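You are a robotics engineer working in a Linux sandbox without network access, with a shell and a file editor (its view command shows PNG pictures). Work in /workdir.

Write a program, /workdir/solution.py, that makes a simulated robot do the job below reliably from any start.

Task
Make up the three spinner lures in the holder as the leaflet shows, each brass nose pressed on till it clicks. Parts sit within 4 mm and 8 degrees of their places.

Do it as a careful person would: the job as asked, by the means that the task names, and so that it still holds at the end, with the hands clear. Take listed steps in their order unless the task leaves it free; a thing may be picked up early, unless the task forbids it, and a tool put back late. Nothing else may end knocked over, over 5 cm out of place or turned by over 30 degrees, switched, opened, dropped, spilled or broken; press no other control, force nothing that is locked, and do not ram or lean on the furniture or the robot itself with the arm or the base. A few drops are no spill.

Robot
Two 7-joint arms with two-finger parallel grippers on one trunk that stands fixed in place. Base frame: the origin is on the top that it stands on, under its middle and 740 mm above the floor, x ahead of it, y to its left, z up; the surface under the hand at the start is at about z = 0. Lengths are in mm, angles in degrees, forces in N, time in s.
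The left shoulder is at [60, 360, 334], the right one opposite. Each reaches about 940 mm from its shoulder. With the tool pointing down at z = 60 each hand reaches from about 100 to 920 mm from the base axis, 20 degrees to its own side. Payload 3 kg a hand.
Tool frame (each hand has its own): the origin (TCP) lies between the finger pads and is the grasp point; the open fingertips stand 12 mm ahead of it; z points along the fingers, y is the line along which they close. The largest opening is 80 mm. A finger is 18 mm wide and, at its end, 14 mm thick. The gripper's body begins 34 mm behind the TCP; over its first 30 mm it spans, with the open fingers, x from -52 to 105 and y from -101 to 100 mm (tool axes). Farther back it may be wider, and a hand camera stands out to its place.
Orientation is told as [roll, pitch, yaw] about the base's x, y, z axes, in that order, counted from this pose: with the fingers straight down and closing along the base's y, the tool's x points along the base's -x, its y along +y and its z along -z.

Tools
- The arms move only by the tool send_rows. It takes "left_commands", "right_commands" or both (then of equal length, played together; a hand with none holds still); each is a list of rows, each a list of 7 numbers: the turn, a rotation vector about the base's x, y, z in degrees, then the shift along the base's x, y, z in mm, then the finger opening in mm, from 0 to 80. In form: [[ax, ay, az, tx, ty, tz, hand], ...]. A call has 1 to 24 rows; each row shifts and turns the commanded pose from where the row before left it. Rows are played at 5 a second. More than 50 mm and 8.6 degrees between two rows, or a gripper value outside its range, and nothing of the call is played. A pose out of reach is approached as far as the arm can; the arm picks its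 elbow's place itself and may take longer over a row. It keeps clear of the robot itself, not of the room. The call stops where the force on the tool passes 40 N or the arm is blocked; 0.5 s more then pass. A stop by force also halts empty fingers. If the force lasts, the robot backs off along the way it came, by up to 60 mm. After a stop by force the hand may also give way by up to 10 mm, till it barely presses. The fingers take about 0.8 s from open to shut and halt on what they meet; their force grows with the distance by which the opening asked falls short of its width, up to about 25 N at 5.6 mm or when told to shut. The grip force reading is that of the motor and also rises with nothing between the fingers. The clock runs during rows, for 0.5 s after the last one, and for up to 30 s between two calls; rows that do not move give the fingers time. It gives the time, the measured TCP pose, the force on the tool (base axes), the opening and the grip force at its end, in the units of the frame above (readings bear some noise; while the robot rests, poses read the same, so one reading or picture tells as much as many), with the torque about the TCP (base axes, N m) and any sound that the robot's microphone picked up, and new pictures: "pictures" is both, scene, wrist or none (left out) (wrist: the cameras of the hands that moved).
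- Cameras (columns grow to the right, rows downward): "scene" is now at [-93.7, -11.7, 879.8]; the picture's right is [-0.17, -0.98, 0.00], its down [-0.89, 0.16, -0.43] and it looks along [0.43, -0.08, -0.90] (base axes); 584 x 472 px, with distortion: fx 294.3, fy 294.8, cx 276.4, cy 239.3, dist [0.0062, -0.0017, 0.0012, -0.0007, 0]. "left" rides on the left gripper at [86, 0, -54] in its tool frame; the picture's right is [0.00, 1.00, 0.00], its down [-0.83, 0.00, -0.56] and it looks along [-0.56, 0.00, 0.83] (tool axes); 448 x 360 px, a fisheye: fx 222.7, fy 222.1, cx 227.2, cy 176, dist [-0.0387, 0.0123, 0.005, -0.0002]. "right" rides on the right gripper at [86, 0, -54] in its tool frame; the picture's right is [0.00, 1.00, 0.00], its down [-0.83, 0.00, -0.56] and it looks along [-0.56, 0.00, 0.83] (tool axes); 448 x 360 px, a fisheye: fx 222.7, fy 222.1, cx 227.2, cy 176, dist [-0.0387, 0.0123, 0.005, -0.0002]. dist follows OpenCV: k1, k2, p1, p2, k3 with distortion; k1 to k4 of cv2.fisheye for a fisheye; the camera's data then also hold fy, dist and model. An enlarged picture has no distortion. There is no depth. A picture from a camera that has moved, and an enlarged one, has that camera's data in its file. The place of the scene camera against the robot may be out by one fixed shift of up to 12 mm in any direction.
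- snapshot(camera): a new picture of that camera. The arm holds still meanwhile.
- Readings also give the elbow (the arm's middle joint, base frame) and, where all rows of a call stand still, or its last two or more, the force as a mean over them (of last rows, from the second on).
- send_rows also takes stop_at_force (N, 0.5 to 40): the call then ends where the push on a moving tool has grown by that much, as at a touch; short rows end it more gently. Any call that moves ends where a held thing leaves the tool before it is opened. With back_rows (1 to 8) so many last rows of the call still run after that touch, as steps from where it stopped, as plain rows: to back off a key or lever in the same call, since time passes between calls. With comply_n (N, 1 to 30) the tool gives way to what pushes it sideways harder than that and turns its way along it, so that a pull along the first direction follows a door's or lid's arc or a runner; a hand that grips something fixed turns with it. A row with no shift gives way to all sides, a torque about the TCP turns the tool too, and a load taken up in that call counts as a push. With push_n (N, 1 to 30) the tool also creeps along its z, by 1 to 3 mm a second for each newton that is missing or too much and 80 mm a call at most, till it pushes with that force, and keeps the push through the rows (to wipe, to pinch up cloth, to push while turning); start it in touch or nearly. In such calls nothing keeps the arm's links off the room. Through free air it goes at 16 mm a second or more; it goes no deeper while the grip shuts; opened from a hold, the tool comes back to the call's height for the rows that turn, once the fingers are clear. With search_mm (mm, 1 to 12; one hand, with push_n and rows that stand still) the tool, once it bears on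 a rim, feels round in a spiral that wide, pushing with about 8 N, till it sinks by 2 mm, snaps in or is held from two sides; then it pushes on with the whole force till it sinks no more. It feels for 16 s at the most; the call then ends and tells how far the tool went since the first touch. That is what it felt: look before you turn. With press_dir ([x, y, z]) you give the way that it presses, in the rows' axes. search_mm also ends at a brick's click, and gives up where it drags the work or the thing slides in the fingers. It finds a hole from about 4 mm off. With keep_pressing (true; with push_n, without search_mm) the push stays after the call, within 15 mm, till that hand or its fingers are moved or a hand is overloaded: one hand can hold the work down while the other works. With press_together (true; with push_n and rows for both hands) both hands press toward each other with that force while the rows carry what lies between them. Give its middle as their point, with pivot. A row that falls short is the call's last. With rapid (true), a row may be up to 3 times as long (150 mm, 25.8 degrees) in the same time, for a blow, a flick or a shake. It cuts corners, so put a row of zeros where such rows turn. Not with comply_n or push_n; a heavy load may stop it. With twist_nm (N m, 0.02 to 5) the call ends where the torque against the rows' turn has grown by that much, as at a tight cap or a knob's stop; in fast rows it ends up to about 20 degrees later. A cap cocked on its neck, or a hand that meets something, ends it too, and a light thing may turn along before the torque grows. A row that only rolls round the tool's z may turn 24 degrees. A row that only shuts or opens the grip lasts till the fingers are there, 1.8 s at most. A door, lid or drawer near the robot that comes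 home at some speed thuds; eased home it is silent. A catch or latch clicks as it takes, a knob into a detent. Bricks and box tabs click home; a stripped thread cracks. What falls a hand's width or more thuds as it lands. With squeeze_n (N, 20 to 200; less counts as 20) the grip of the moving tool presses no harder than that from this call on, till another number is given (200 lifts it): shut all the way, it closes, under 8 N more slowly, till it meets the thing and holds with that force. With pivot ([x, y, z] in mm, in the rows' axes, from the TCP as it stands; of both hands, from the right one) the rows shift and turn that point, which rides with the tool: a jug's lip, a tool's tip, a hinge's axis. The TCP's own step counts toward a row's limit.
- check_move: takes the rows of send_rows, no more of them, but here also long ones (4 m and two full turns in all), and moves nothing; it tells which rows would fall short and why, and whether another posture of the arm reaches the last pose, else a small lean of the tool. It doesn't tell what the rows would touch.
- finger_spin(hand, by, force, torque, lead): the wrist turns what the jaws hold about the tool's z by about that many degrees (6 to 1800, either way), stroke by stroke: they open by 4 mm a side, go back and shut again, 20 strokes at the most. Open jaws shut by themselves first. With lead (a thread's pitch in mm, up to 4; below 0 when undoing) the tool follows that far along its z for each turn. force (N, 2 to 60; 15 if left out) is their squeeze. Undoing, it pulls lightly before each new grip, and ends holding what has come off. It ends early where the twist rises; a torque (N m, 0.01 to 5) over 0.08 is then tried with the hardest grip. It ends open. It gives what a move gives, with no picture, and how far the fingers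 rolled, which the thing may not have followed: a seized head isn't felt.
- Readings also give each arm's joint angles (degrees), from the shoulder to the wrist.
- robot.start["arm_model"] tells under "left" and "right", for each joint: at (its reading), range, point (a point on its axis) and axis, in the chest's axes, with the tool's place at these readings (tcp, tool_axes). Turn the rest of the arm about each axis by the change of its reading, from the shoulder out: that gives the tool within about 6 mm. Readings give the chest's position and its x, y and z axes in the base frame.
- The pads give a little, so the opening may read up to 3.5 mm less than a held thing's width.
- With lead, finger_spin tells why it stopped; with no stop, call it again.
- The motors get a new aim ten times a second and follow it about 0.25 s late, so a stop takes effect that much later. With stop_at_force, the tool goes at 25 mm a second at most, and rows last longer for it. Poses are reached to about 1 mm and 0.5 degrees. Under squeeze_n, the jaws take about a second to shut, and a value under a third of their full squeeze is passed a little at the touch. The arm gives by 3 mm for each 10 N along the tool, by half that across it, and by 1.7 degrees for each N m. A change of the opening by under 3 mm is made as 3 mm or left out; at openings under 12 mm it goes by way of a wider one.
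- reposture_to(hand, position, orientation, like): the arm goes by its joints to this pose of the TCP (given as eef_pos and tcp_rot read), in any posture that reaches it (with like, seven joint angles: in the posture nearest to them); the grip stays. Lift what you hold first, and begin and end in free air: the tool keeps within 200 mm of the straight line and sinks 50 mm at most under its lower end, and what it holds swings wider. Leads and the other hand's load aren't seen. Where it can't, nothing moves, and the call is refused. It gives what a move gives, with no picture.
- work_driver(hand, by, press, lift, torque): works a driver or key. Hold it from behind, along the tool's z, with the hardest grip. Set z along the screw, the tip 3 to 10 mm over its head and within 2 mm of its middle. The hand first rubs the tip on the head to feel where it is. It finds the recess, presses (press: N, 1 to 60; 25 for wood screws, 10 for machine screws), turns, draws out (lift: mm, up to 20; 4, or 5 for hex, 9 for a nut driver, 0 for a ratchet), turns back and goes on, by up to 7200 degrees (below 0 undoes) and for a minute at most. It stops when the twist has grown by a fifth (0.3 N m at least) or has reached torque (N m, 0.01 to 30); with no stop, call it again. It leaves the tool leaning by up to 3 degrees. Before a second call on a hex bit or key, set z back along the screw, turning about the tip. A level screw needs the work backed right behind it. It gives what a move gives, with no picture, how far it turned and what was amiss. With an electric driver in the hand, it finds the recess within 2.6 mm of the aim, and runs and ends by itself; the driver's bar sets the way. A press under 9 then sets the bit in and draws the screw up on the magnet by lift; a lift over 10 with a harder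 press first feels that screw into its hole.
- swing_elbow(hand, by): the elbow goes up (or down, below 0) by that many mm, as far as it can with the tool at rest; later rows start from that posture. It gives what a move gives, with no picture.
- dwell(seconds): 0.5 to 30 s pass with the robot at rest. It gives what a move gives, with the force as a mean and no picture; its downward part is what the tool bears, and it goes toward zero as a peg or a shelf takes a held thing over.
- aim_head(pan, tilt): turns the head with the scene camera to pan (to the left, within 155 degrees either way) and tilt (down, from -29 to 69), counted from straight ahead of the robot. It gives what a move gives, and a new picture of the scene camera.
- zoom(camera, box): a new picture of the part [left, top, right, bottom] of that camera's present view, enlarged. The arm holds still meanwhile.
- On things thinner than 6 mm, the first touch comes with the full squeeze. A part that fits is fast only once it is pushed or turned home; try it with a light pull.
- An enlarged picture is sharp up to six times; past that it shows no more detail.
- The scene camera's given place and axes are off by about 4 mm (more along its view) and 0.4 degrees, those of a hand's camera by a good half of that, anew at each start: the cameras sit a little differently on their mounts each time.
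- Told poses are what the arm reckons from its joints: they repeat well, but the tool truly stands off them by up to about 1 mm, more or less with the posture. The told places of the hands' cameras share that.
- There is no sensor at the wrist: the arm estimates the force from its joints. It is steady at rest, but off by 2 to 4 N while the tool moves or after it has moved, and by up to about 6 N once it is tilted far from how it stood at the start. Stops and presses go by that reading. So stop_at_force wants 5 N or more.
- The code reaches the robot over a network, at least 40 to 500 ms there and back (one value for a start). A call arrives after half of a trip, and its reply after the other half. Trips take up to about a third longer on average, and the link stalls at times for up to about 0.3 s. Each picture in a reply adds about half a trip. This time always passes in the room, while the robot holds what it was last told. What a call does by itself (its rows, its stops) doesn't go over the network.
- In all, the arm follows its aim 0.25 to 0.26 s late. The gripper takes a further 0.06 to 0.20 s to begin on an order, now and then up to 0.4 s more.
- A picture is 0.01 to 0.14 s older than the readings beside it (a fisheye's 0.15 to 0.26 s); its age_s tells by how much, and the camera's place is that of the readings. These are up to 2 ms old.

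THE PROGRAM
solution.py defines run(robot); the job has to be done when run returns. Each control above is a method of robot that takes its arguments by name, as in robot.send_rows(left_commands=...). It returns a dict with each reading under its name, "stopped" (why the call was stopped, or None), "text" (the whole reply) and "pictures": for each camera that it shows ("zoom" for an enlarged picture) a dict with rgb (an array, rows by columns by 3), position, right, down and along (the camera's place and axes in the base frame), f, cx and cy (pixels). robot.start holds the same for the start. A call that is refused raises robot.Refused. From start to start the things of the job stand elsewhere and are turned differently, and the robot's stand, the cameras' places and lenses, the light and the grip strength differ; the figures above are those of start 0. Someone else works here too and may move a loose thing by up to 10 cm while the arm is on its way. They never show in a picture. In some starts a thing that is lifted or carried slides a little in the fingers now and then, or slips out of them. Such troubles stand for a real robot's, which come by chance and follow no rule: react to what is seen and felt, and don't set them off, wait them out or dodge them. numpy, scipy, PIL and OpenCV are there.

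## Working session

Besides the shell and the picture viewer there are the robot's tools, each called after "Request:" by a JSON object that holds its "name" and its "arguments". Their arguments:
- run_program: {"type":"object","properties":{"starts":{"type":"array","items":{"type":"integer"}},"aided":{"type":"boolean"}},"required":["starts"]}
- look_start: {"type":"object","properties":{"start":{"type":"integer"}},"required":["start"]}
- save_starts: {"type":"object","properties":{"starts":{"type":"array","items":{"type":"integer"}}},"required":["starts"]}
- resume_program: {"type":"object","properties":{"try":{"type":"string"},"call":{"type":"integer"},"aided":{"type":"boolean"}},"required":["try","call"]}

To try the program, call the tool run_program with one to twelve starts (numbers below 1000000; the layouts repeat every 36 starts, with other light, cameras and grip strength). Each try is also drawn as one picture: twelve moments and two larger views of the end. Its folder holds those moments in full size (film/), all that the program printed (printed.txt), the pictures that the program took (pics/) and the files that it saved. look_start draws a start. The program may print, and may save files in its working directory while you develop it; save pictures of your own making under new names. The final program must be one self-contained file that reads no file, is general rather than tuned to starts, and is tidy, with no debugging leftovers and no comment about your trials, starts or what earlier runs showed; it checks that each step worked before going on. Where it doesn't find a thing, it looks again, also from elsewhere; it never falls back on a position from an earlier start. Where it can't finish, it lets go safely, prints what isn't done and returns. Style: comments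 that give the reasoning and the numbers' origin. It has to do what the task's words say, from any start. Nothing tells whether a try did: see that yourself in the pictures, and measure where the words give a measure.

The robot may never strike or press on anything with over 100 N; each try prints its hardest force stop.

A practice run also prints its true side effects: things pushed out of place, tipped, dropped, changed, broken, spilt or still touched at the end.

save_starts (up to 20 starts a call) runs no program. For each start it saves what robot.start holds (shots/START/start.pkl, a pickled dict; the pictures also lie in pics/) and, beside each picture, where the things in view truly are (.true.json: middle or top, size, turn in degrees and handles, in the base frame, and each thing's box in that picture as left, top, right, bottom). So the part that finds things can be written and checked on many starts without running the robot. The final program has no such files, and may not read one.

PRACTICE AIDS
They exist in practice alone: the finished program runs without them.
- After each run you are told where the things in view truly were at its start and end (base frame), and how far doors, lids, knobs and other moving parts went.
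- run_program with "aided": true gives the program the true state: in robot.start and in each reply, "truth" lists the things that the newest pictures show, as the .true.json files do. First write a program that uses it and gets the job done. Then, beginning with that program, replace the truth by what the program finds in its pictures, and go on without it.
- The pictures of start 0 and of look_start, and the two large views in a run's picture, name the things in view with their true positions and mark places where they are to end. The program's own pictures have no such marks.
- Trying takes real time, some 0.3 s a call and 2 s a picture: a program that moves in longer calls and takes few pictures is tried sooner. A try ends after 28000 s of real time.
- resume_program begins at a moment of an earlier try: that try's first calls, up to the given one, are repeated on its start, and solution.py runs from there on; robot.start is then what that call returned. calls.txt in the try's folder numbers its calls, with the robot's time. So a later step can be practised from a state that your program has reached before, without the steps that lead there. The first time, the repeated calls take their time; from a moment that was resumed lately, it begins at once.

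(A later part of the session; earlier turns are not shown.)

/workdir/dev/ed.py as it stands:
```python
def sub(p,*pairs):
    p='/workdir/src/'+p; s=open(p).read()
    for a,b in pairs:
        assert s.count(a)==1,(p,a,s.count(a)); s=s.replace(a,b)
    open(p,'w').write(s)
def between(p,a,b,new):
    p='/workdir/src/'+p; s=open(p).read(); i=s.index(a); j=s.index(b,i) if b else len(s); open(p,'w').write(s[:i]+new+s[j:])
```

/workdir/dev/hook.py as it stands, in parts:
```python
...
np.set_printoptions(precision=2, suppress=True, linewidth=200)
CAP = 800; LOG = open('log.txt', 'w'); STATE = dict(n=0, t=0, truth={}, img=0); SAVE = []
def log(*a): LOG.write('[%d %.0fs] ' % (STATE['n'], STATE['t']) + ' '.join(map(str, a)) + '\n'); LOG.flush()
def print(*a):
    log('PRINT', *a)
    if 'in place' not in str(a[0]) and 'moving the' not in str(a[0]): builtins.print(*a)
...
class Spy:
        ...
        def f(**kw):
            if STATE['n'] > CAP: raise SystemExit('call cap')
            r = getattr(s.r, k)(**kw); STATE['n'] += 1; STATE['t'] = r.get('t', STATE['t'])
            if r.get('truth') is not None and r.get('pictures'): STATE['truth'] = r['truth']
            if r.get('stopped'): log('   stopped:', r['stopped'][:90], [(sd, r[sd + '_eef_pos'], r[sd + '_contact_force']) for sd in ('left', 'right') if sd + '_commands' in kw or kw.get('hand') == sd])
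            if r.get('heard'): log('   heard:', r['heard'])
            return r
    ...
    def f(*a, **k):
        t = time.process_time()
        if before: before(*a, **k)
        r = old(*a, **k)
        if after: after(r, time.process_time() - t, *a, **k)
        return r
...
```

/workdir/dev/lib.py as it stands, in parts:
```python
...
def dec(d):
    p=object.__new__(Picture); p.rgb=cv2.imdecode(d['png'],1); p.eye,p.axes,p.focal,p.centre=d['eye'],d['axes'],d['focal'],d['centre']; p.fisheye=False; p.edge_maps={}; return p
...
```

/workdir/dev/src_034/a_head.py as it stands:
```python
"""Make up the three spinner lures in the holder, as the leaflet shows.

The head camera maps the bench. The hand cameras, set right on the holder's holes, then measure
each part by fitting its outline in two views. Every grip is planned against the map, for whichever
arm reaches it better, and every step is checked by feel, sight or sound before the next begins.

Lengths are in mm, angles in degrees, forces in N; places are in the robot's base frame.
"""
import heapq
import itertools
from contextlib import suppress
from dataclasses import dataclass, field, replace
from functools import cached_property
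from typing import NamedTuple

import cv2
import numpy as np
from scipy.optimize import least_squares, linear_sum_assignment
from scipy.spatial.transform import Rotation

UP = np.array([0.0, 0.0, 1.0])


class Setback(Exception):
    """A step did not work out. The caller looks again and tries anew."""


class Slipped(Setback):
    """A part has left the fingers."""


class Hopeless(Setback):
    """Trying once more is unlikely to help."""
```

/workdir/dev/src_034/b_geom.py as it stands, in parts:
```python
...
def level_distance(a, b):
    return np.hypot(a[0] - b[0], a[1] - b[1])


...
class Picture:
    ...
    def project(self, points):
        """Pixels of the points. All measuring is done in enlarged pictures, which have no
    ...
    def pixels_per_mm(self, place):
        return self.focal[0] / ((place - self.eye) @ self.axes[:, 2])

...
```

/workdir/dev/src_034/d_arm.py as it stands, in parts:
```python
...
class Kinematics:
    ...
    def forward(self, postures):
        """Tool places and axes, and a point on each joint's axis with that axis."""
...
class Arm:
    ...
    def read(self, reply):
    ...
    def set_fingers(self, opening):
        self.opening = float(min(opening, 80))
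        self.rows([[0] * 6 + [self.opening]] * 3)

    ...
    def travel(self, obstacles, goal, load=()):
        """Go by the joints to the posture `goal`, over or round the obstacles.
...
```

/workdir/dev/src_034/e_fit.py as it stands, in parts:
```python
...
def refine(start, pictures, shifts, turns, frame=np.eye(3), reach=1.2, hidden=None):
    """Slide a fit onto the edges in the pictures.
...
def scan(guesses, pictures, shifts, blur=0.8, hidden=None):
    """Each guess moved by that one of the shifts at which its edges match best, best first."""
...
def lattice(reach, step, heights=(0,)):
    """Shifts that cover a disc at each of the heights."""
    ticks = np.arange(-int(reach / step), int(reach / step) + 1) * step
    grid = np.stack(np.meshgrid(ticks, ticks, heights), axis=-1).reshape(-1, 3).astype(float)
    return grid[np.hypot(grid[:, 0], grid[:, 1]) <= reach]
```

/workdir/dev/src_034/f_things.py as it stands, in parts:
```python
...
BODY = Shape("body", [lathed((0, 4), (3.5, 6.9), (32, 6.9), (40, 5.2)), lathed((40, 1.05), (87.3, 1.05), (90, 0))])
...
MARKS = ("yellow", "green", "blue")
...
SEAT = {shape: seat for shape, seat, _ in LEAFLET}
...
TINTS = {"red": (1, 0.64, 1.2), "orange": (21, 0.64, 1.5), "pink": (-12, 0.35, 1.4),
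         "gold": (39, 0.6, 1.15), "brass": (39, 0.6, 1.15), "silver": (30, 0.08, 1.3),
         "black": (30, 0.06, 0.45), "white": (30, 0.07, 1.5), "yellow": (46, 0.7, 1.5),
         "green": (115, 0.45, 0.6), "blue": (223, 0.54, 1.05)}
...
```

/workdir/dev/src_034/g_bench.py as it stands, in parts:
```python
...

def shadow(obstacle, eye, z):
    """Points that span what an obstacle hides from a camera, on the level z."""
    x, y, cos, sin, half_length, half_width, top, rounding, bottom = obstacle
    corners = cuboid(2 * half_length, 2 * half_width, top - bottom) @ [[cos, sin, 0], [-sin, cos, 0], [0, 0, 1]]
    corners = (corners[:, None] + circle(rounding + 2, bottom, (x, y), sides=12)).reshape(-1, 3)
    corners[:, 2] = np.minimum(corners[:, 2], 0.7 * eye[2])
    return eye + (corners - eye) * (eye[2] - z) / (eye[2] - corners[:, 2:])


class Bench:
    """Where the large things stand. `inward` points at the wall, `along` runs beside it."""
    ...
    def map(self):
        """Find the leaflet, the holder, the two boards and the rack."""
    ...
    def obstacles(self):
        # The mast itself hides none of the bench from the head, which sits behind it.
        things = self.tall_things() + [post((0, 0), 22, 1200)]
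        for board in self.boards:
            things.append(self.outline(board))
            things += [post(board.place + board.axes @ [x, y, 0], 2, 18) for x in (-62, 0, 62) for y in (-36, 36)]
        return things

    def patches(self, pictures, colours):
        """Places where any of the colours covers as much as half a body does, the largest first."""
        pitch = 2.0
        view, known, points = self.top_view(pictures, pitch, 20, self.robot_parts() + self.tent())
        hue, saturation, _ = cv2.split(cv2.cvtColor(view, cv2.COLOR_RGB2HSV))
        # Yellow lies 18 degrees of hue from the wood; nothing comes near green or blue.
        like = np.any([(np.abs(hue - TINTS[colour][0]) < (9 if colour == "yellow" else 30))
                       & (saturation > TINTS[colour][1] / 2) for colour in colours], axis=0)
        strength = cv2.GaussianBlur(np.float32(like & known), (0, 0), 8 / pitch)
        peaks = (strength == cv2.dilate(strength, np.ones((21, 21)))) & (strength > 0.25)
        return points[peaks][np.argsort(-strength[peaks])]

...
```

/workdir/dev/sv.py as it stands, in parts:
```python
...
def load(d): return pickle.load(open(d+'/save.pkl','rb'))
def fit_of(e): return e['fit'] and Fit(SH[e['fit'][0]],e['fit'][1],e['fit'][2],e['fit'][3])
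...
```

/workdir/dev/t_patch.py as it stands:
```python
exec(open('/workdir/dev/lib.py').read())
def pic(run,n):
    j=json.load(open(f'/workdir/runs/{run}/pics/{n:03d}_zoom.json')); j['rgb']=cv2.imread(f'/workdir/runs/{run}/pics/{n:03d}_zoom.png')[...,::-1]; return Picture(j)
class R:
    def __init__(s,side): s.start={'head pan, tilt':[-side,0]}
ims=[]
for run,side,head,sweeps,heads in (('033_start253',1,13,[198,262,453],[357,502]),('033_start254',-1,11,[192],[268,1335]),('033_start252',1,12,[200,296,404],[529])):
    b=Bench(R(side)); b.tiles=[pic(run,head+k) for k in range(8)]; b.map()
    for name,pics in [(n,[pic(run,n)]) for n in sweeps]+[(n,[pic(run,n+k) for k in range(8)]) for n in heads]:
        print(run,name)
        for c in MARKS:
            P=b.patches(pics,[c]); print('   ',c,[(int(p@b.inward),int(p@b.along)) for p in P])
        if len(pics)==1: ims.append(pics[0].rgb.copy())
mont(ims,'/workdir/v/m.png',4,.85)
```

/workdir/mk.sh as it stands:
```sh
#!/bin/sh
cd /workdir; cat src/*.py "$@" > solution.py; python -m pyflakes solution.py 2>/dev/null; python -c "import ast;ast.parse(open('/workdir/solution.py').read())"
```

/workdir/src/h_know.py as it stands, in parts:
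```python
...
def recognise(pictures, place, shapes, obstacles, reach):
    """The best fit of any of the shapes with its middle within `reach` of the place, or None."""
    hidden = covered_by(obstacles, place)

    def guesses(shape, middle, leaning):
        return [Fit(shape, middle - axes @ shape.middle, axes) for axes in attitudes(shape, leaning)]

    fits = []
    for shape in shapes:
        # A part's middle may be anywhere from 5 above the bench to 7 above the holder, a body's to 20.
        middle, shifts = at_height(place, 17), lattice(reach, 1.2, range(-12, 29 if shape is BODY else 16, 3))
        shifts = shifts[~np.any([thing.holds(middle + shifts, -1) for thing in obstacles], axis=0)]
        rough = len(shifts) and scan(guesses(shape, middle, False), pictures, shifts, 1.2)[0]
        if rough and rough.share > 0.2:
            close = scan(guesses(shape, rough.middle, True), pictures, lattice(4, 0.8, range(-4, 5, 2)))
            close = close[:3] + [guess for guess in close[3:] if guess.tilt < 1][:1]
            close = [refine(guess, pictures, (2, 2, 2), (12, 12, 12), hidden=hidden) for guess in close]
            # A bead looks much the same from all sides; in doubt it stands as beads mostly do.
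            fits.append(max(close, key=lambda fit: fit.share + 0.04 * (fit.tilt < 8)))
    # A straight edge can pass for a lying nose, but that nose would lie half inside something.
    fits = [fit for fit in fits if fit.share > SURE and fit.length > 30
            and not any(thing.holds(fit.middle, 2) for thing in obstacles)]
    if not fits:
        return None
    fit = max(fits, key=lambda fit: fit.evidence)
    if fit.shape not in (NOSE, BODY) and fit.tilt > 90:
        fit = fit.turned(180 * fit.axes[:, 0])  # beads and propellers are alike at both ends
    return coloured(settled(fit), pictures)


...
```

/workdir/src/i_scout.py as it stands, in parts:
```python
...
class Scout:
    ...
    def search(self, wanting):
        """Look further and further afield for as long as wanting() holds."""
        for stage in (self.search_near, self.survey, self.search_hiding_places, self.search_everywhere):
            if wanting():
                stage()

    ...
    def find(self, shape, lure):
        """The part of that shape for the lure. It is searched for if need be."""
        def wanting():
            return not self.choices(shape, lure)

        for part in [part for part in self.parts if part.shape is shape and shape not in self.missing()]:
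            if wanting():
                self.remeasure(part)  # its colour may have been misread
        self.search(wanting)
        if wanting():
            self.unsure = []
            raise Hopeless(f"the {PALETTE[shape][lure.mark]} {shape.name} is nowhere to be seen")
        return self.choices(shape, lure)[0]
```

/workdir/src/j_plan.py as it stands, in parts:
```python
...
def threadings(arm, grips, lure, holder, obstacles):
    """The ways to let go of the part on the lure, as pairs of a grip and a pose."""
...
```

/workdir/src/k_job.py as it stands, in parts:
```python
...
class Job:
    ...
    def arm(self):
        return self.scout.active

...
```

View /workdir/v/m.png

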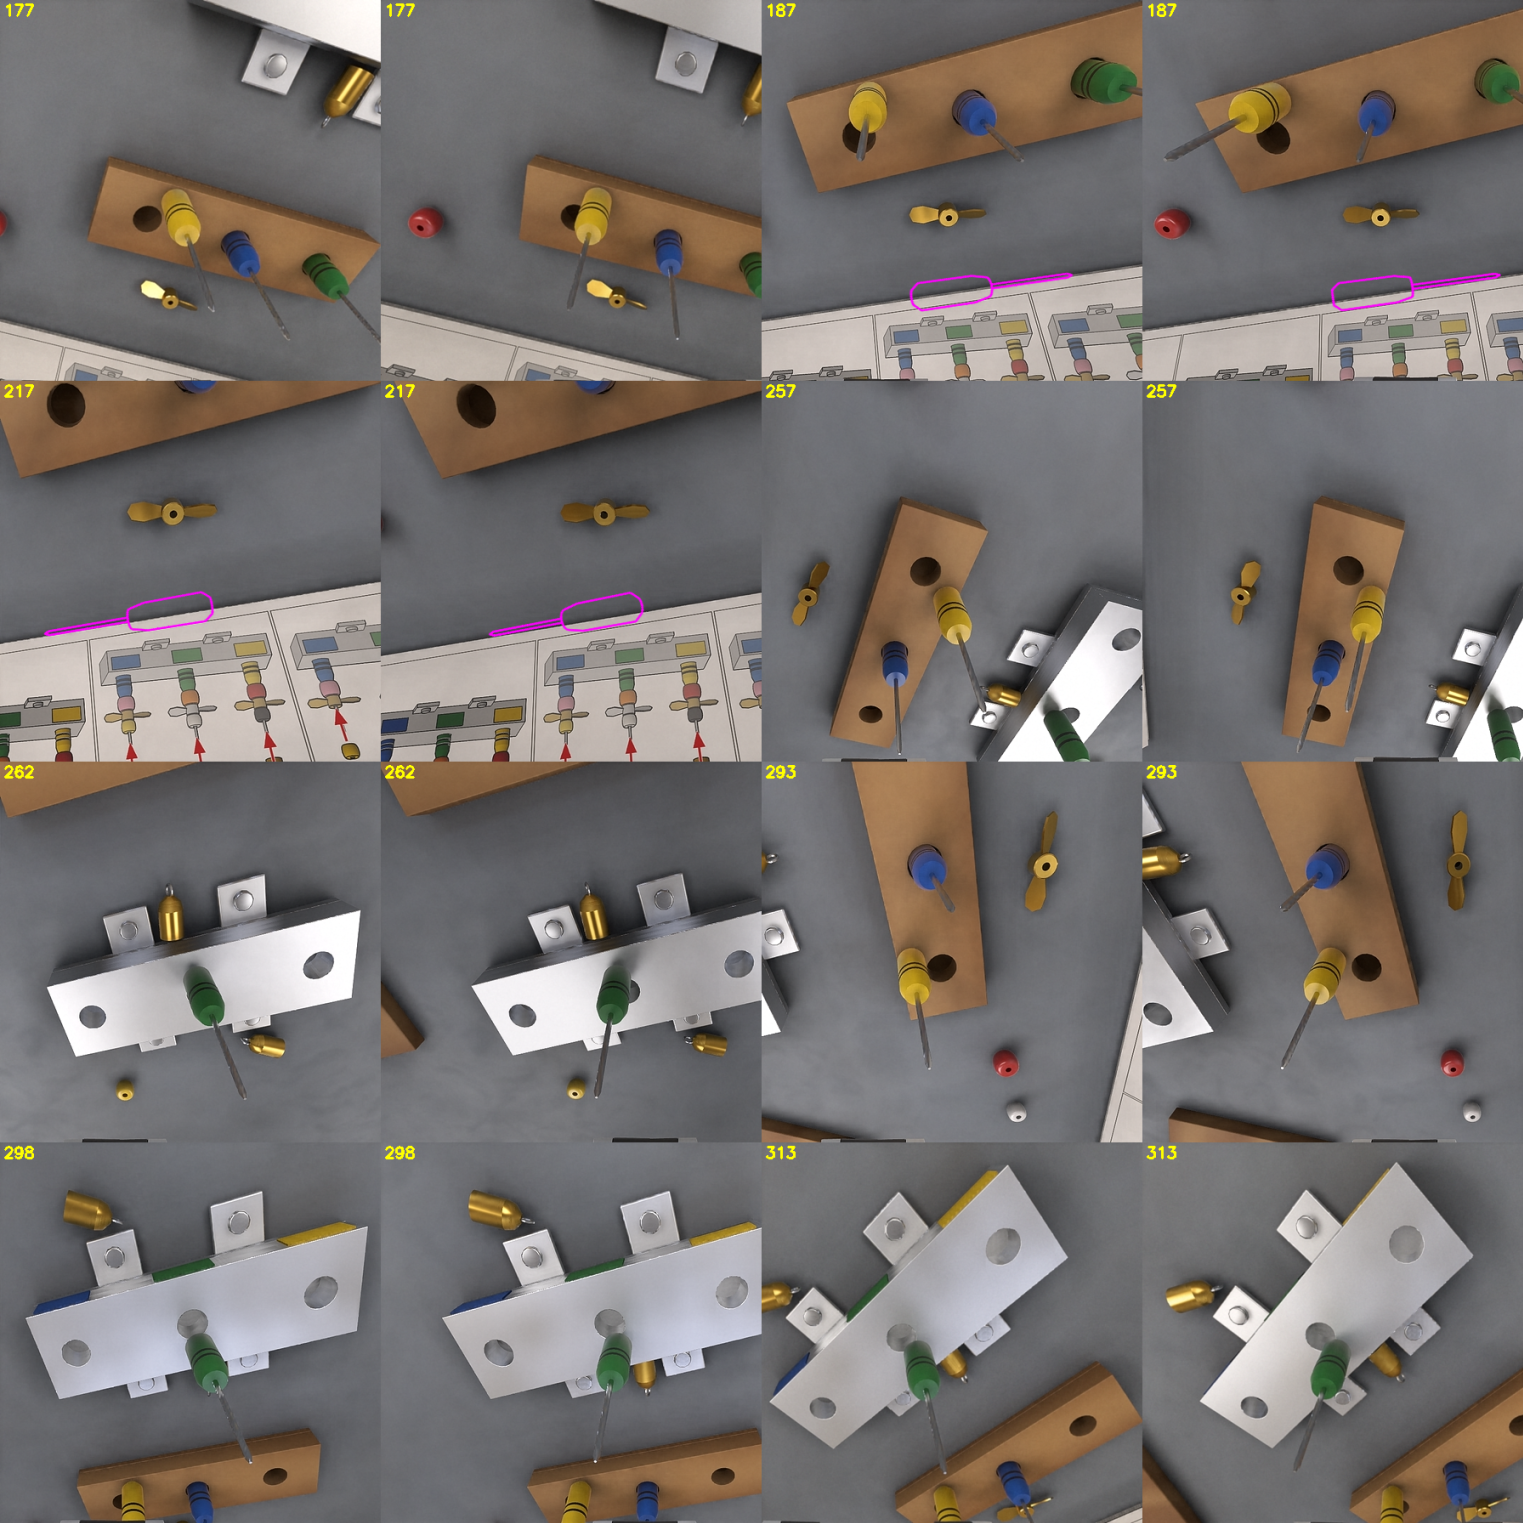

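```bash
cd /workdir; python - <<'EOF'
exec(open('/workdir/dev/ed.py').read())
sub('g_bench.py',
("""        hue, saturation, _ = cv2.split(cv2.cvtColor(view, cv2.COLOR_RGB2HSV))
        # Yellow lies 18 degrees of hue from the wood; nothing comes near green or blue.
        like = np.any([(np.abs(hue - TINTS[colour][0]) < (9 if colour == "yellow" else 30))
                       & (saturation > TINTS[colour][1] / 2) for colour in colours], axis=0)
        strength = cv2.GaussianBlur(np.float32(like & known), (0, 0), 8 / pitch)
""",
"""        strength = cv2.GaussianBlur(paint(view, colours) * known, (0, 0), 8 / pitch)
"""),
("""def shadow(obstacle""",
"""def paint(image, colours):
    \"\"\"1 where the image has one of the bodies' colours.\"\"\"
    hue, saturation, _ = cv2.split(cv2.cvtColor(np.float32(image), cv2.COLOR_RGB2HSV))
    # Yellow lies 18 degrees of hue from the wood; nothing comes near green or blue.
    return np.float32(np.any([(np.abs(hue - TINTS[colour][0]) < (9 if colour == "yellow" else 30))
                              & (saturation > TINTS[colour][1] / 2) for colour in colours], axis=0))


def shadow(obstacle"""))
sub('h_know.py',
("""        rough = len(shifts) and""",
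"""        for picture in pictures if shape is BODY else ():
            # Any straight edge bears out much of a body's outline, so its middle has to be on paint.
            painted = cv2.GaussianBlur(paint(picture.rgb, MARKS), (0, 0), 4 * picture.pixels_per_mm(place))
            shifts = shifts[map_coordinates(painted, picture.project(middle + shifts).T[::-1], order=0) > 0.4]
        rough = len(shifts) and"""))
sub('a_head.py',("from scipy.optimize","from scipy.ndimage import map_coordinates\nfrom scipy.optimize"))
EOF
cat > dev/t_body2.py <<'EOF'
exec(open('/workdir/dev/sv.py').read().split("if __name__")[0])
exec(open('/workdir/dev/t_patch.py').read().split('ims=[]')[0].split("\n",1)[1])
import re
for run in sys.argv[1:]:
    S=load('/workdir/runs/'+run)
    ns=sorted(int(os.path.basename(f).split('_')[0]) for f in glob.glob(f'/workdir/runs/{run}/pics/*_zoom.png'))
    side=1 if json.load(open(f'/workdir/runs/{run}/pics/{ns[0]:03d}_zoom.json'))['along'][1]<0 else -1
    b=Bench(R(side)); b.tiles=[pic(run,ns[0]+k) for k in range(8)]
    b.camera_error=np.array([float(x) for x in re.findall(r'head \[([^\]]*)\]',open(f'/workdir/runs/{run}/log.txt').read())[-1].split()]); b.map()
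    for e in S:
        if e['kind']!='inspect' or e['n']<160: continue
        P=[dec(p) for p in e['pics']]; width=P[0].rgb.shape[1]/P[0].pixels_per_mm(e['place'])
        if e['place'][2]<=12.01 and (not e['fit'] or fit_of(e).tilt<20) or (e['fit'] and e['fit'][0]!='body'): continue
        T=min([t for t in e['truth'] if 'lure body' in t['name'] and 'rack' not in t['name']],key=lambda t:level_distance(t['centre'],e['place']))
        t=time.time(); f=recognise(P,e['place'],[BODY],b.obstacles(),26)
        err=lambda f: f and '%.2f err %.1f tilt %.0f'%(f.share,np.linalg.norm(f.place+45*f.axes[:,2]-T['centre']),f.tilt)
        print(run,e['n'],T['name'][:6],'tilt',T['tilt'],'d %.0f'%level_distance(T['centre'],e['place']),'| was',err(fit_of(e)),'| now',err(f),f and (f.colour,round(min(f.mismatch.values()),1)),'%.1fs'%(time.time()-t),flush=True)
EOF
(python dev/t_body2.py 035_start255 035_start253 035_start254 > /tmp/a.txt 2>&1 &  python dev/t_body2.py 034_start253 034_start252 > /tmp/b.txt 2>&1; wait); cat /tmp/a.txt /tmp/b.txt
```

```text
035_start255 177 yellow tilt 0 d 10 | was None | now 0.79 err 0.8 tilt 0 ('yellow', np.float64(0.4)) 5.8s
035_start255 187 blue l tilt 0 d 53 | was 0.59 err 83.7 tilt 103 | now None None 5.9s
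035_start255 217 blue l tilt 0 d 81 | was 0.62 err 110.7 tilt 103 | now None None 5.0s
035_start255 257 yellow tilt 0 d 8 | was None | now None None 5.3s
035_start255 262 green  tilt 0 d 13 | was None | now 0.79 err 1.1 tilt 0 ('green', np.float64(1.2)) 5.4s
035_start255 293 yellow tilt 0 d 14 | was None | now 0.87 err 1.0 tilt 0 ('yellow', np.float64(0.1)) 5.2s
035_start255 298 green  tilt 0 d 16 | was None | now None None 5.2s
035_start255 313 green  tilt 0 d 10 | was None | now 0.74 err 0.2 tilt 0 ('green', np.float64(1.9)) 6.1s
035_start255 318 yellow tilt 0 d 2 | was 0.87 err 0.5 tilt 0 | now 0.87 err 0.5 tilt 0 ('yellow', np.float64(0.1)) 5.7s
035_start255 333 blue l tilt 0 d 98 | was None | now None None 0.0s
035_start255 370 green  tilt 0 d 16 | was 0.82 err 0.7 tilt 0 | now 0.82 err 0.7 tilt 0 ('green', np.float64(0.3)) 4.1s
035_start255 380 green  tilt 0 d 1 | was 0.83 err 1.7 tilt 0 | now 0.83 err 1.7 tilt 0 ('green', np.float64(0.3)) 4.1s
035_start255 460 blue l tilt 90 d 27 | was 0.81 err 0.4 tilt 90 | now 0.84 err 0.4 tilt 90 ('blue', np.float64(0.1)) 4.3s
035_start255 465 blue l tilt 90 d 36 | was None | now 0.81 err 0.7 tilt 90 ('blue', np.float64(0.7)) 4.8s
035_start253 171 yellow tilt 90 d 64 | was None | now None None 0.5s
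035_start253 195 yellow tilt 90 d 32 | was 0.89 err 0.2 tilt 90 | now 0.89 err 0.2 tilt 90 ('yellow', np.float64(0.4)) 4.0s
035_start253 205 yellow tilt 90 d 25 | was 0.89 err 0.6 tilt 90 | now 0.89 err 0.6 tilt 90 ('yellow', np.float64(0.3)) 4.1s
035_start253 227 yellow tilt 90 d 25 | was 0.87 err 0.6 tilt 90 | now 0.87 err 0.6 tilt 90 ('yellow', np.float64(0.1)) 4.9s
035_start253 248 yellow tilt 90 d 25 | was 0.85 err 1.1 tilt 90 | now 0.85 err 1.1 tilt 90 ('yellow', np.float64(0.2)) 3.9s
035_start253 321 green  tilt 0 d 5 | was None | now 0.56 err 0.4 tilt 0 ('green', np.float64(0.7)) 3.9s
035_start253 355 green  tilt 0 d 2 | was 0.62 err 1.3 tilt 0 | now 0.62 err 1.3 tilt 0 ('green', np.float64(0.4)) 3.6s
035_start253 409 blue l tilt 0 d 2 | was 0.67 err 0.6 tilt 0 | now 0.67 err 0.6 tilt 0 ('blue', np.float64(0.1)) 3.7s
035_start254 170 yellow tilt 0 d 10 | was 0.87 err 1.0 tilt 0 | now 0.86 err 1.0 tilt 0 ('yellow', np.float64(0.2)) 4.0s
035_start254 175 yellow tilt 0 d 1 | was 0.87 err 1.2 tilt 0 | now 0.88 err 1.2 tilt 0 ('yellow', np.float64(0.4)) 3.8s
035_start254 259 green  tilt 90 d 31 | was 0.88 err 0.4 tilt 90 | now 0.88 err 0.4 tilt 90 ('green', np.float64(1.4)) 3.9s
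035_start254 268 green  tilt 90 d 25 | was 0.84 err 1.4 tilt 90 | now 0.84 err 1.4 tilt 90 ('green', np.float64(2.6)) 4.0s
035_start254 287 green  tilt 90 d 25 | was 0.89 err 0.7 tilt 90 | now 0.89 err 0.7 tilt 90 ('green', np.float64(1.5)) 4.2s
035_start254 362 blue l tilt 90 d 32 | was 0.86 err 1.5 tilt 90 | now 0.86 err 1.5 tilt 90 ('blue', np.float64(0.3)) 3.9s
035_start254 368 blue l tilt 90 d 26 | was 0.80 err 1.2 tilt 90 | now 0.80 err 1.2 tilt 90 ('blue', np.float64(0.2)) 4.0s
035_start254 388 blue l tilt 90 d 22 | was 0.90 err 1.0 tilt 90 | now 0.90 err 1.0 tilt 90 ('blue', np.float64(0.3)) 4.0s
034_start253 224 yellow tilt 71 d 25 | was 0.74 err 0.8 tilt 71 | now 0.74 err 0.8 tilt 71 ('yellow', np.float64(0.4)) 7.0s
034_start253 243 yellow tilt 71 d 24 | was 0.83 err 0.9 tilt 70 | now 0.81 err 0.6 tilt 70 ('yellow', np.float64(0.3)) 6.5s
034_start253 253 yellow tilt 71 d 24 | was 0.82 err 1.5 tilt 70 | now 0.82 err 1.5 tilt 70 ('yellow', np.float64(0.1)) 6.6s
034_start253 296 yellow tilt 70 d 21 | was 0.76 err 0.7 tilt 70 | now 0.76 err 0.7 tilt 70 ('yellow', np.float64(0.1)) 5.4s
034_start253 309 yellow tilt 68 d 21 | was None | now 0.85 err 1.0 tilt 67 ('yellow', np.float64(0.5)) 4.7s
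034_start253 318 yellow tilt 68 d 22 | was 0.82 err 1.0 tilt 67 | now 0.81 err 1.1 tilt 67 ('yellow', np.float64(0.3)) 4.4s
034_start253 323 yellow tilt 68 d 23 | was 0.81 err 2.2 tilt 69 | now 0.80 err 2.2 tilt 69 ('yellow', np.float64(0.2)) 4.6s
034_start253 527 yellow tilt 89 d 1 | was None | now 0.75 err 1.2 tilt 90 ('yellow', np.float64(1.0)) 5.2s
034_start253 535 green  tilt 90 d 27 | was 0.81 err 0.2 tilt 90 | now 0.81 err 0.2 tilt 90 ('green', np.float64(0.7)) 5.4s
034_start253 541 green  tilt 90 d 25 | was 0.84 err 0.3 tilt 90 | now 0.84 err 0.3 tilt 90 ('green', np.float64(1.5)) 4.7s
034_start253 554 green  tilt 90 d 25 | was 0.85 err 0.4 tilt 90 | now 0.85 err 0.4 tilt 90 ('green', np.float64(1.3)) 4.5s
034_start253 569 green  tilt 90 d 25 | was 0.85 err 0.6 tilt 90 | now 0.85 err 0.6 tilt 90 ('green', np.float64(1.2)) 4.4s
034_start253 583 green  tilt 90 d 26 | was 0.84 err 0.4 tilt 90 | now 0.84 err 0.4 tilt 90 ('green', np.float64(2.0)) 4.3s
034_start253 609 green  tilt 90 d 31 | was 0.69 err 0.2 tilt 90 | now 0.69 err 0.2 tilt 90 ('green', np.float64(0.9)) 4.2s
034_start253 631 green  tilt 90 d 31 | was 0.70 err 0.4 tilt 90 | now 0.70 err 0.4 tilt 90 ('green', np.float64(1.1)) 4.1s
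034_start253 636 green  tilt 90 d 25 | was 0.87 err 0.3 tilt 90 | now 0.87 err 0.3 tilt 90 ('green', np.float64(1.5)) 4.6s
034_start253 663 green  tilt 90 d 27 | was 0.72 err 0.4 tilt 90 | now 0.72 err 0.4 tilt 90 ('green', np.float64(1.0)) 4.3s
034_start253 676 green  tilt 90 d 31 | was 0.72 err 0.4 tilt 90 | now 0.72 err 0.4 tilt 90 ('green', np.float64(0.9)) 4.1s
034_start253 686 green  tilt 90 d 25 | was 0.82 err 0.8 tilt 90 | now 0.82 err 0.8 tilt 90 ('green', np.float64(0.8)) 4.1s
034_start253 705 green  tilt 90 d 25 | was 0.83 err 0.7 tilt 90 | now 0.83 err 0.7 tilt 90 ('green', np.float64(1.5)) 4.1s
034_start253 720 yellow tilt 89 d 24 | was 0.85 err 48.8 tilt 90 | now 0.85 err 48.8 tilt 90 ('green', np.float64(1.4)) 4.4s
034_start253 752 yellow tilt 89 d 26 | was 0.83 err 50.5 tilt 90 | now 0.83 err 50.5 tilt 90 ('green', np.float64(0.9)) 4.6s
034_start253 771 green  tilt 90 d 25 | was 0.82 err 0.2 tilt 90 | now 0.82 err 0.2 tilt 90 ('green', np.float64(1.1)) 4.5s
034_start252 173 yellow tilt 0 d 14 | was None | now 0.77 err 1.2 tilt 0 ('yellow', np.float64(0.2)) 3.9s
034_start252 180 green  tilt 0 d 124 | was None | now None None 4.1s
034_start252 208 yellow tilt 0 d 15 | was None | now 0.80 err 1.1 tilt 0 ('yellow', np.float64(0.2)) 4.0s
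034_start252 219 yellow tilt 0 d 8 | was 0.78 err 1.3 tilt 0 | now 0.78 err 1.3 tilt 0 ('yellow', np.float64(0.3)) 3.8s
034_start252 224 yellow tilt 0 d 1 | was 0.76 err 1.1 tilt 0 | now 0.77 err 0.4 tilt 0 ('yellow', np.float64(0.4)) 3.7s
034_start252 297 green  tilt 0 d 13 | was None | now 0.79 err 1.7 tilt 0 ('green', np.float64(1.4)) 3.6s
034_start252 334 green  tilt 0 d 17 | was None | now 0.73 err 2.1 tilt 0 ('green', np.float64(2.8)) 3.5s
034_start252 346 green  tilt 0 d 7 | was 0.83 err 1.3 tilt 0 | now 0.83 err 1.3 tilt 0 ('green', np.float64(0.7)) 3.8s
034_start252 351 green  tilt 0 d 1 | was 0.82 err 1.1 tilt 0 | now 0.82 err 1.4 tilt 0 ('green', np.float64(1.8)) 3.7s
034_start252 424 blue l tilt 0 d 2 | was 0.71 err 1.4 tilt 0 | now 0.71 err 1.4 tilt 0 ('blue', np.float64(0.2)) 3.8s
```

```bash
cd /workdir; python - <<'EOF'
exec(open('/workdir/dev/ed.py').read())
between('h_know.py',"        rough = len(shifts) and","            # A bead looks much",
"""        rough = scan(guesses(shape, middle, False), pictures, shifts, 1.2) if len(shifts) else []
        if rough and rough[0].share > 0.2:
            close = scan(guesses(shape, rough[0].middle, True), pictures, lattice(4, 0.8, range(-4, 5, 2)))
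            upright = [guess for guess in (rough if shape is BODY else close[3:]) if guess.tilt < 1][:1]
            close = [refine(guess, pictures, (2, 2, 2), (12, 12, 12), hidden=hidden) for guess in close[:3] + upright]
""")
sub('i_scout.py',("""        self.search(wanting)
        if wanting():
            self.unsure = []
""","""        self.search(lambda: self.unsure or wanting())
        self.unsure = []
        if wanting():
"""))
EOF
python dev/t_body2.py 035_start255 | head -9;  ./mk.sh dev/hook.py dev/x_drop.py
```

```text
035_start255 177 yellow tilt 0 d 10 | was None | now 0.79 err 0.8 tilt 0 ('yellow', np.float64(0.4)) 3.9s
035_start255 187 blue l tilt 0 d 53 | was 0.59 err 83.7 tilt 103 | now None None 3.6s
035_start255 217 blue l tilt 0 d 81 | was 0.62 err 110.7 tilt 103 | now None None 3.5s
035_start255 257 yellow tilt 0 d 8 | was None | now 0.86 err 0.5 tilt 0 ('yellow', np.float64(0.1)) 4.0s
035_start255 262 green  tilt 0 d 13 | was None | now 0.80 err 1.0 tilt 0 ('green', np.float64(1.1)) 4.3s
035_start255 293 yellow tilt 0 d 14 | was None | now 0.87 err 1.0 tilt 0 ('yellow', np.float64(0.1)) 4.0s
035_start255 298 green  tilt 0 d 16 | was None | now 0.71 err 0.3 tilt 0 ('green', np.float64(2.7)) 3.8s
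035_start255 313 green  tilt 0 d 10 | was None | now 0.75 err 0.4 tilt 0 ('green', np.float64(1.9)) 4.1s
035_start255 318 yellow tilt 0 d 2 | was 0.87 err 0.5 tilt 0 | now 0.87 err 0.5 tilt 0 ('yellow', np.float64(0.1)) 4.4s
Traceback (most recent call last):
  File "/workdir/dev/t_body2.py", line 17, in <module>
    print(run,e['n'],T['name'][:6],'tilt',T['tilt'],'d %.0f'%level_distance(T['centre'],e['place']),'| was',err(fit_of(e)),'| now',err(f),f and (f.colour,round(min(f.mismatch.values()),1)),'%.1fs'%(time.time()-t),flush=True)
    ~~~~~^^^^^^^^^^^^^^^^^^^^^^^^^^^^^^^^^^^^^^^^^^^^^^^^^^^^^^^^^^^^^^^^^^^^^^^^^^^^^^^^^^^^^^^^^^^^^^^^^^^^^^^^^^^^^^^^^^^^^^^^^^^^^^^^^^^^^^^^^^^^^^^^^^^^^^^^^^^^^^^^^^^^^^^^^^^^^^^^^^^^^^^^^^^^^^^^^^^^^^^^^^^^^^^^^^^^^^^
BrokenPipeError: [Errno 32] Broken pipe
Exception ignored on flushing sys.stdout:
BrokenPipeError: [Errno 32] Broken pipe
```

Request:
{"name": "run_program", "arguments": {"starts": [255,256,257,258], "aided": true}}

```text
start 255: the program ran to its end; ended at 867 s after 470 calls; force stops 0; side effects: none; picture: runs/036_start255/film.png
truly, at the start (base frame, mm): yellow lure body middle [477.0, -181.0, 49.0], turned -46.0 degrees; big red bead middle [557.0, -218.0, 7.0], turned 47.0 degrees; gold propeller middle [211.0, 140.0, 5.0], turned -19.0 degrees; green lure body middle [405.0, -106.0, 49.0], turned -46.0 degrees; big orange bead middle [326.0, 22.0, 7.0], turned -94.0 degrees; silver propeller middle [454.0, -467.0, 17.0], turned 178.0 degrees; small white bead middle [596.0, -249.0, 6.0], turned 115.0 degrees; blue lure body middle [441.0, -144.0, 49.0], turned -46.0 degrees; big pink bead middle [687.0, -339.0, 7.0], turned 70.0 degrees; gold propeller middle [492.0,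 -116.0, 5.0], turned 122.0 degrees; small yellow bead middle [252.0, -229.0, 6.0], turned 18.0 degrees; brass nose middle [493.0, -524.0, 19.0], turned 62.0 degrees; brass nose middle [371.0, -186.0, 6.0], turned -51.0 degrees; brass nose middle [330.0, -283.0, 7.0], turned 106.0 degrees; leaflet middle [645.0, -57.0, 133.0], turned -49.0 degrees; bead board middle [484.0, -440.0, 9.0], turned -79.0 degrees
truly, at the end (base frame, mm): yellow lure body middle [304.0, -177.0, 51.0], turned -72.0 degrees; big red bead middle [580.0, -167.0, 7.0], turned 47.0 degrees; gold propeller middle [211.0, 140.0, 5.0], turned -19.0 degrees; green lure body middle [347.0, -219.0, 51.0], turned -164.0 degrees; big orange bead middle [326.0, 22.0, 7.0], turned -94.0 degrees; silver propeller middle [454.0, -467.0, 17.0], turned 178.0 degrees; small white bead middle [596.0, -249.0, 6.0], turned 115.0 degrees; blue lure body middle [389.0, -262.0, 51.0], turned 14.0 degrees; big pink bead middle [687.0, -339.0, 7.0], turned 70.0 degrees; gold propeller middle [492.0, -116.0, 5.0], turned 122.0 degrees; small yellow bead middle [252.0, -229.0, 6.0], turned 18.0 degrees; brass nose middle [493.0, -524.0, 19.0], turned 62.0 degrees; brass nose middle [371.0, -186.0, 6.0], turned -51.0 degrees; brass nose middle [330.0, -283.0, 7.0], turned 106.0 degrees
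the body is not in the fingers
the body is not in the fingers
the body is not in the fingers
CAP

start 256: the program ran to its end; ended at 771 s after 441 calls; force stops 0; side effects: none; picture: runs/036_start256/film.png
truly, at the start (base frame, mm): yellow lure body middle [389.0, 100.0, 49.0], turned -118.0 degrees; big red bead middle [288.0, -80.0, 7.0], turned 177.0 degrees; gold propeller middle [504.0, 112.0, 5.0], turned 170.0 degrees; small black bead middle [356.0, 393.0, 6.0], turned 94.0 degrees; green lure body middle [438.0, 192.0, 49.0], turned -118.0 degrees; big orange bead middle [535.0, 326.0, 19.0], turned -72.0 degrees; silver propeller middle [285.0, 84.0, 11.0], turned 169.0 degrees; blue lure body middle [414.0, 146.0, 49.0], turned -118.0 degrees; big pink bead middle [264.0, 253.0, 7.0], turned -159.0 degrees; gold propeller middle [598.0, 274.0, 17.0], turned 0.0 degrees; small yellow bead middle [512.0, 472.0, 6.0], turned 106.0 degrees; brass nose middle [255.0, 139.0, 7.0], turned -14.0 degrees; brass nose middle [555.0, 182.0, 19.0], turned 65.0 degrees; brass nose middle [319.0, -7.0, 7.0], turned -104.0 degrees; leaflet middle [584.0, -34.0, 133.0], turned -127.0 degrees; lure body rack middle [414.0, 146.0, 9.0], turned -118.0 degrees
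truly, at the end (base frame, mm): yellow lure body middle [388.0, 262.0, 51.0], turned -120.0 degrees; big red bead middle [247.0, -118.0, 7.0], turned 179.0 degrees; gold propeller middle [504.0, 112.0, 5.0], turned 170.0 degrees; small black bead middle [356.0, 393.0, 6.0], turned 94.0 degrees; green lure body middle [347.0, 219.0, 51.0], turned -98.0 degrees; big orange bead middle [535.0, 326.0, 19.0], turned -72.0 degrees; silver propeller middle [285.0, 84.0, 11.0], turned 169.0 degrees; blue lure body middle [305.0, 177.0, 51.0], turned -119.0 degrees; big pink bead middle [264.0, 253.0, 7.0], turned -159.0 degrees; gold propeller middle [598.0, 274.0, 17.0], turned 0.0 degrees; brass nose middle [254.0, 137.0, 6.0], turned -108.0 degrees; brass nose middle [557.0, 184.0, 18.0], turned 49.0 degrees; brass nose middle [319.0, -7.0, 7.0], turned -104.0 degrees
the body is not in the fingers
the body is not in the fingers
the body is not in the fingers
CAP

start 257: the program ran to its end; ended at 1058 s after 579 calls; force stops 0; side effects: none; picture: runs/036_start257/film.png
truly, at the start (base frame, mm): yellow lure body middle [391.0, 101.0, 49.0], turned -135.0 degrees; big red bead middle [351.0, 146.0, 7.0], turned -94.0 degrees; gold propeller middle [565.0, 514.0, 5.0], turned 88.0 degrees; small black bead middle [479.0, 386.0, 6.0], turned -44.0 degrees; green lure body middle [465.0, 175.0, 49.0], turned -135.0 degrees; big orange bead middle [408.0, 190.0, 7.0], turned 172.0 degrees; silver propeller middle [233.0, 146.0, 5.0], turned -56.0 degrees; small white bead middle [255.0, 15.0, 18.0], turned 147.0 degrees; blue lure body middle [428.0, 138.0, 49.0], turned -135.0 degrees; big pink bead middle [501.0, 124.0, 7.0], turned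 104.0 degrees; gold propeller middle [460.0, 278.0, 5.0], turned -79.0 degrees; small yellow bead middle [343.0, 429.0, 6.0], turned 5.0 degrees; brass nose middle [294.0, -66.0, 7.0], turned 153.0 degrees; brass nose middle [575.0, 225.0, 19.0], turned 33.0 degrees; brass nose middle [135.0, 92.0, 7.0], turned -168.0 degrees; leaflet middle [618.0, 18.0, 133.0], turned -132.0 degrees
truly, at the end (base frame, mm): yellow lure body middle [389.0, 262.0, 51.0], turned -105.0 degrees; big red bead middle [351.0, 146.0, 7.0], turned -94.0 degrees; gold propeller middle [565.0, 514.0, 5.0], turned 88.0 degrees; small black bead middle [479.0, 386.0, 6.0], turned -44.0 degrees; green lure body middle [347.0, 219.0, 51.0], turned 69.0 degrees; big orange bead middle [202.0, -11.0, 19.0], turned -97.0 degrees; silver propeller middle [233.0, 146.0, 5.0], turned -56.0 degrees; small white bead middle [255.0, 15.0, 18.0], turned 147.0 degrees; blue lure body middle [304.0, 176.0, 51.0], turned 58.0 degrees; big pink bead middle [501.0, 124.0, 7.0], turned 104.0 degrees; gold propeller middle [460.0, 278.0, 5.0], turned -79.0 degrees; small yellow bead middle [343.0, 429.0, 6.0], turned 5.0 degrees; brass nose middle [294.0, -66.0, 7.0], turned 153.0 degrees; brass nose middle [575.0, 225.0, 19.0], turned 33.0 degrees; brass nose middle [135.0, 92.0, 7.0], turned -168.0 degrees
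the body is not in the fingers
the body is not in the fingers
the body is not in the fingers
the body is no longer where it was
CAP

start 258: the program ran to its end; ended at 766 s after 462 calls; force stops 0; side effects: none; picture: runs/036_start258/film.png
truly, at the start (base frame, mm): yellow lure body middle [444.0, -135.0, 49.0], turned -40.0 degrees; big red bead middle [410.0, -282.0, 7.0], turned 155.0 degrees; gold propeller middle [532.0, -185.0, 5.0], turned -171.0 degrees; green lure body middle [364.0, -68.0, 49.0], turned -40.0 degrees; big orange bead middle [233.0, -50.0, 19.0], turned -2.0 degrees; silver propeller middle [334.0, -116.0, 5.0], turned 163.0 degrees; small white bead middle [265.0, -270.0, 6.0], turned -101.0 degrees; blue lure body middle [404.0, -101.0, 49.0], turned -40.0 degrees; big pink bead middle [690.0, -342.0, 7.0], turned 109.0 degrees; gold propeller middle [119.0, -154.0, 5.0], turned -159.0 degrees; small yellow bead middle [279.0, 89.0, 6.0], turned 41.0 degrees; brass nose middle [508.0, -450.0, 7.0], turned -61.0 degrees; brass nose middle [108.0, 80.0, 7.0], turned 64.0 degrees; brass nose middle [401.0, -339.0, 7.0], turned 63.0 degrees; leaflet middle [565.0, 52.0, 133.0], turned -49.0 degrees; bead board middle [548.0, -350.0, 9.0], turned -45.0 degrees
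truly, at the end (base frame, mm): yellow lure body middle [304.0, -177.0, 51.0], turned -58.0 degrees; big red bead middle [410.0, -282.0, 7.0], turned 155.0 degrees; gold propeller middle [532.0, -185.0, 5.0], turned -171.0 degrees; green lure body middle [346.0, -220.0, 51.0], turned 14.0 degrees; silver propeller middle [202.0, 10.0, 17.0], turned -36.0 degrees; small white bead middle [265.0, -270.0, 6.0], turned -101.0 degrees; blue lure body middle [389.0, -262.0, 51.0], turned -47.0 degrees; big pink bead middle [690.0, -342.0, 7.0], turned 109.0 degrees; gold propeller middle [119.0, -154.0, 5.0], turned -159.0 degrees; small yellow bead middle [279.0, 89.0, 6.0], turned 41.0 degrees; brass nose middle [508.0, -450.0, 7.0], turned -61.0 degrees; brass nose middle [108.0, 80.0, 7.0], turned 64.0 degrees; brass nose middle [401.0, -339.0, 7.0], turned 63.0 degrees
the body is not in the fingers
the fingers missed the body
the body is not in the fingers
the body is not in the fingers
CAP
```

```bash
cd /workdir; cp -r src dev/src_036; sed -i 's/^CAP = 800/CAP = 1700/' dev/hook.py; cat > dev/x_drop2.py <<'EOF'

# experiment: let one part of each small kind fall on purpose, to practise the recovery
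DROPS = dict(rng=None, plan=None)
_thread = Job.thread
def _th(s, lure):
    rng = DROPS['rng'] = DROPS['rng'] or np.random.default_rng(int(abs(s.scout.parts[0].place[0]) * 100))
    if DROPS['plan'] is None: DROPS['plan'] = {(shape, int(rng.integers(3))) for shape in SEAT if shape is not BODY}
    key = (s.grip.held.shape, lure.mark)
    if key in DROPS['plan']:
        DROPS['plan'].remove(key); arm = s.arm
        pose = min((p for _, p in threadings(arm, [s.grip], lure, s.bench.holder, s.scout.obstacles(arm, lure.parts.values()))), key=lambda p: p.price)
        share = rng.uniform(0.1, 0.95); goal = arm.posture + share * (pose.posture - arm.posture)
        (p,), (a,), _, _ = arm.joints.forward(goal[None]); p[2] = max(p[2], 130 if level_distance(p, s.bench.holder.place) < 200 else 70); q, _ = arm.joints.refine(p[None], a[None], goal[None])
        arm.travel(s.scout.obstacles(arm), q[0], s.grip.load)
        log('DROP', s.grip.held.shape.name, 'at', arm.place, 'share %.2f' % share); arm.set_fingers(s.grip.opening + 8); arm.set_fingers(0)
    return _thread(s, lure)
Job.thread = _th
EOF
./mk.sh dev/hook.py dev/x_drop2.py
```

```text
(no output)
```

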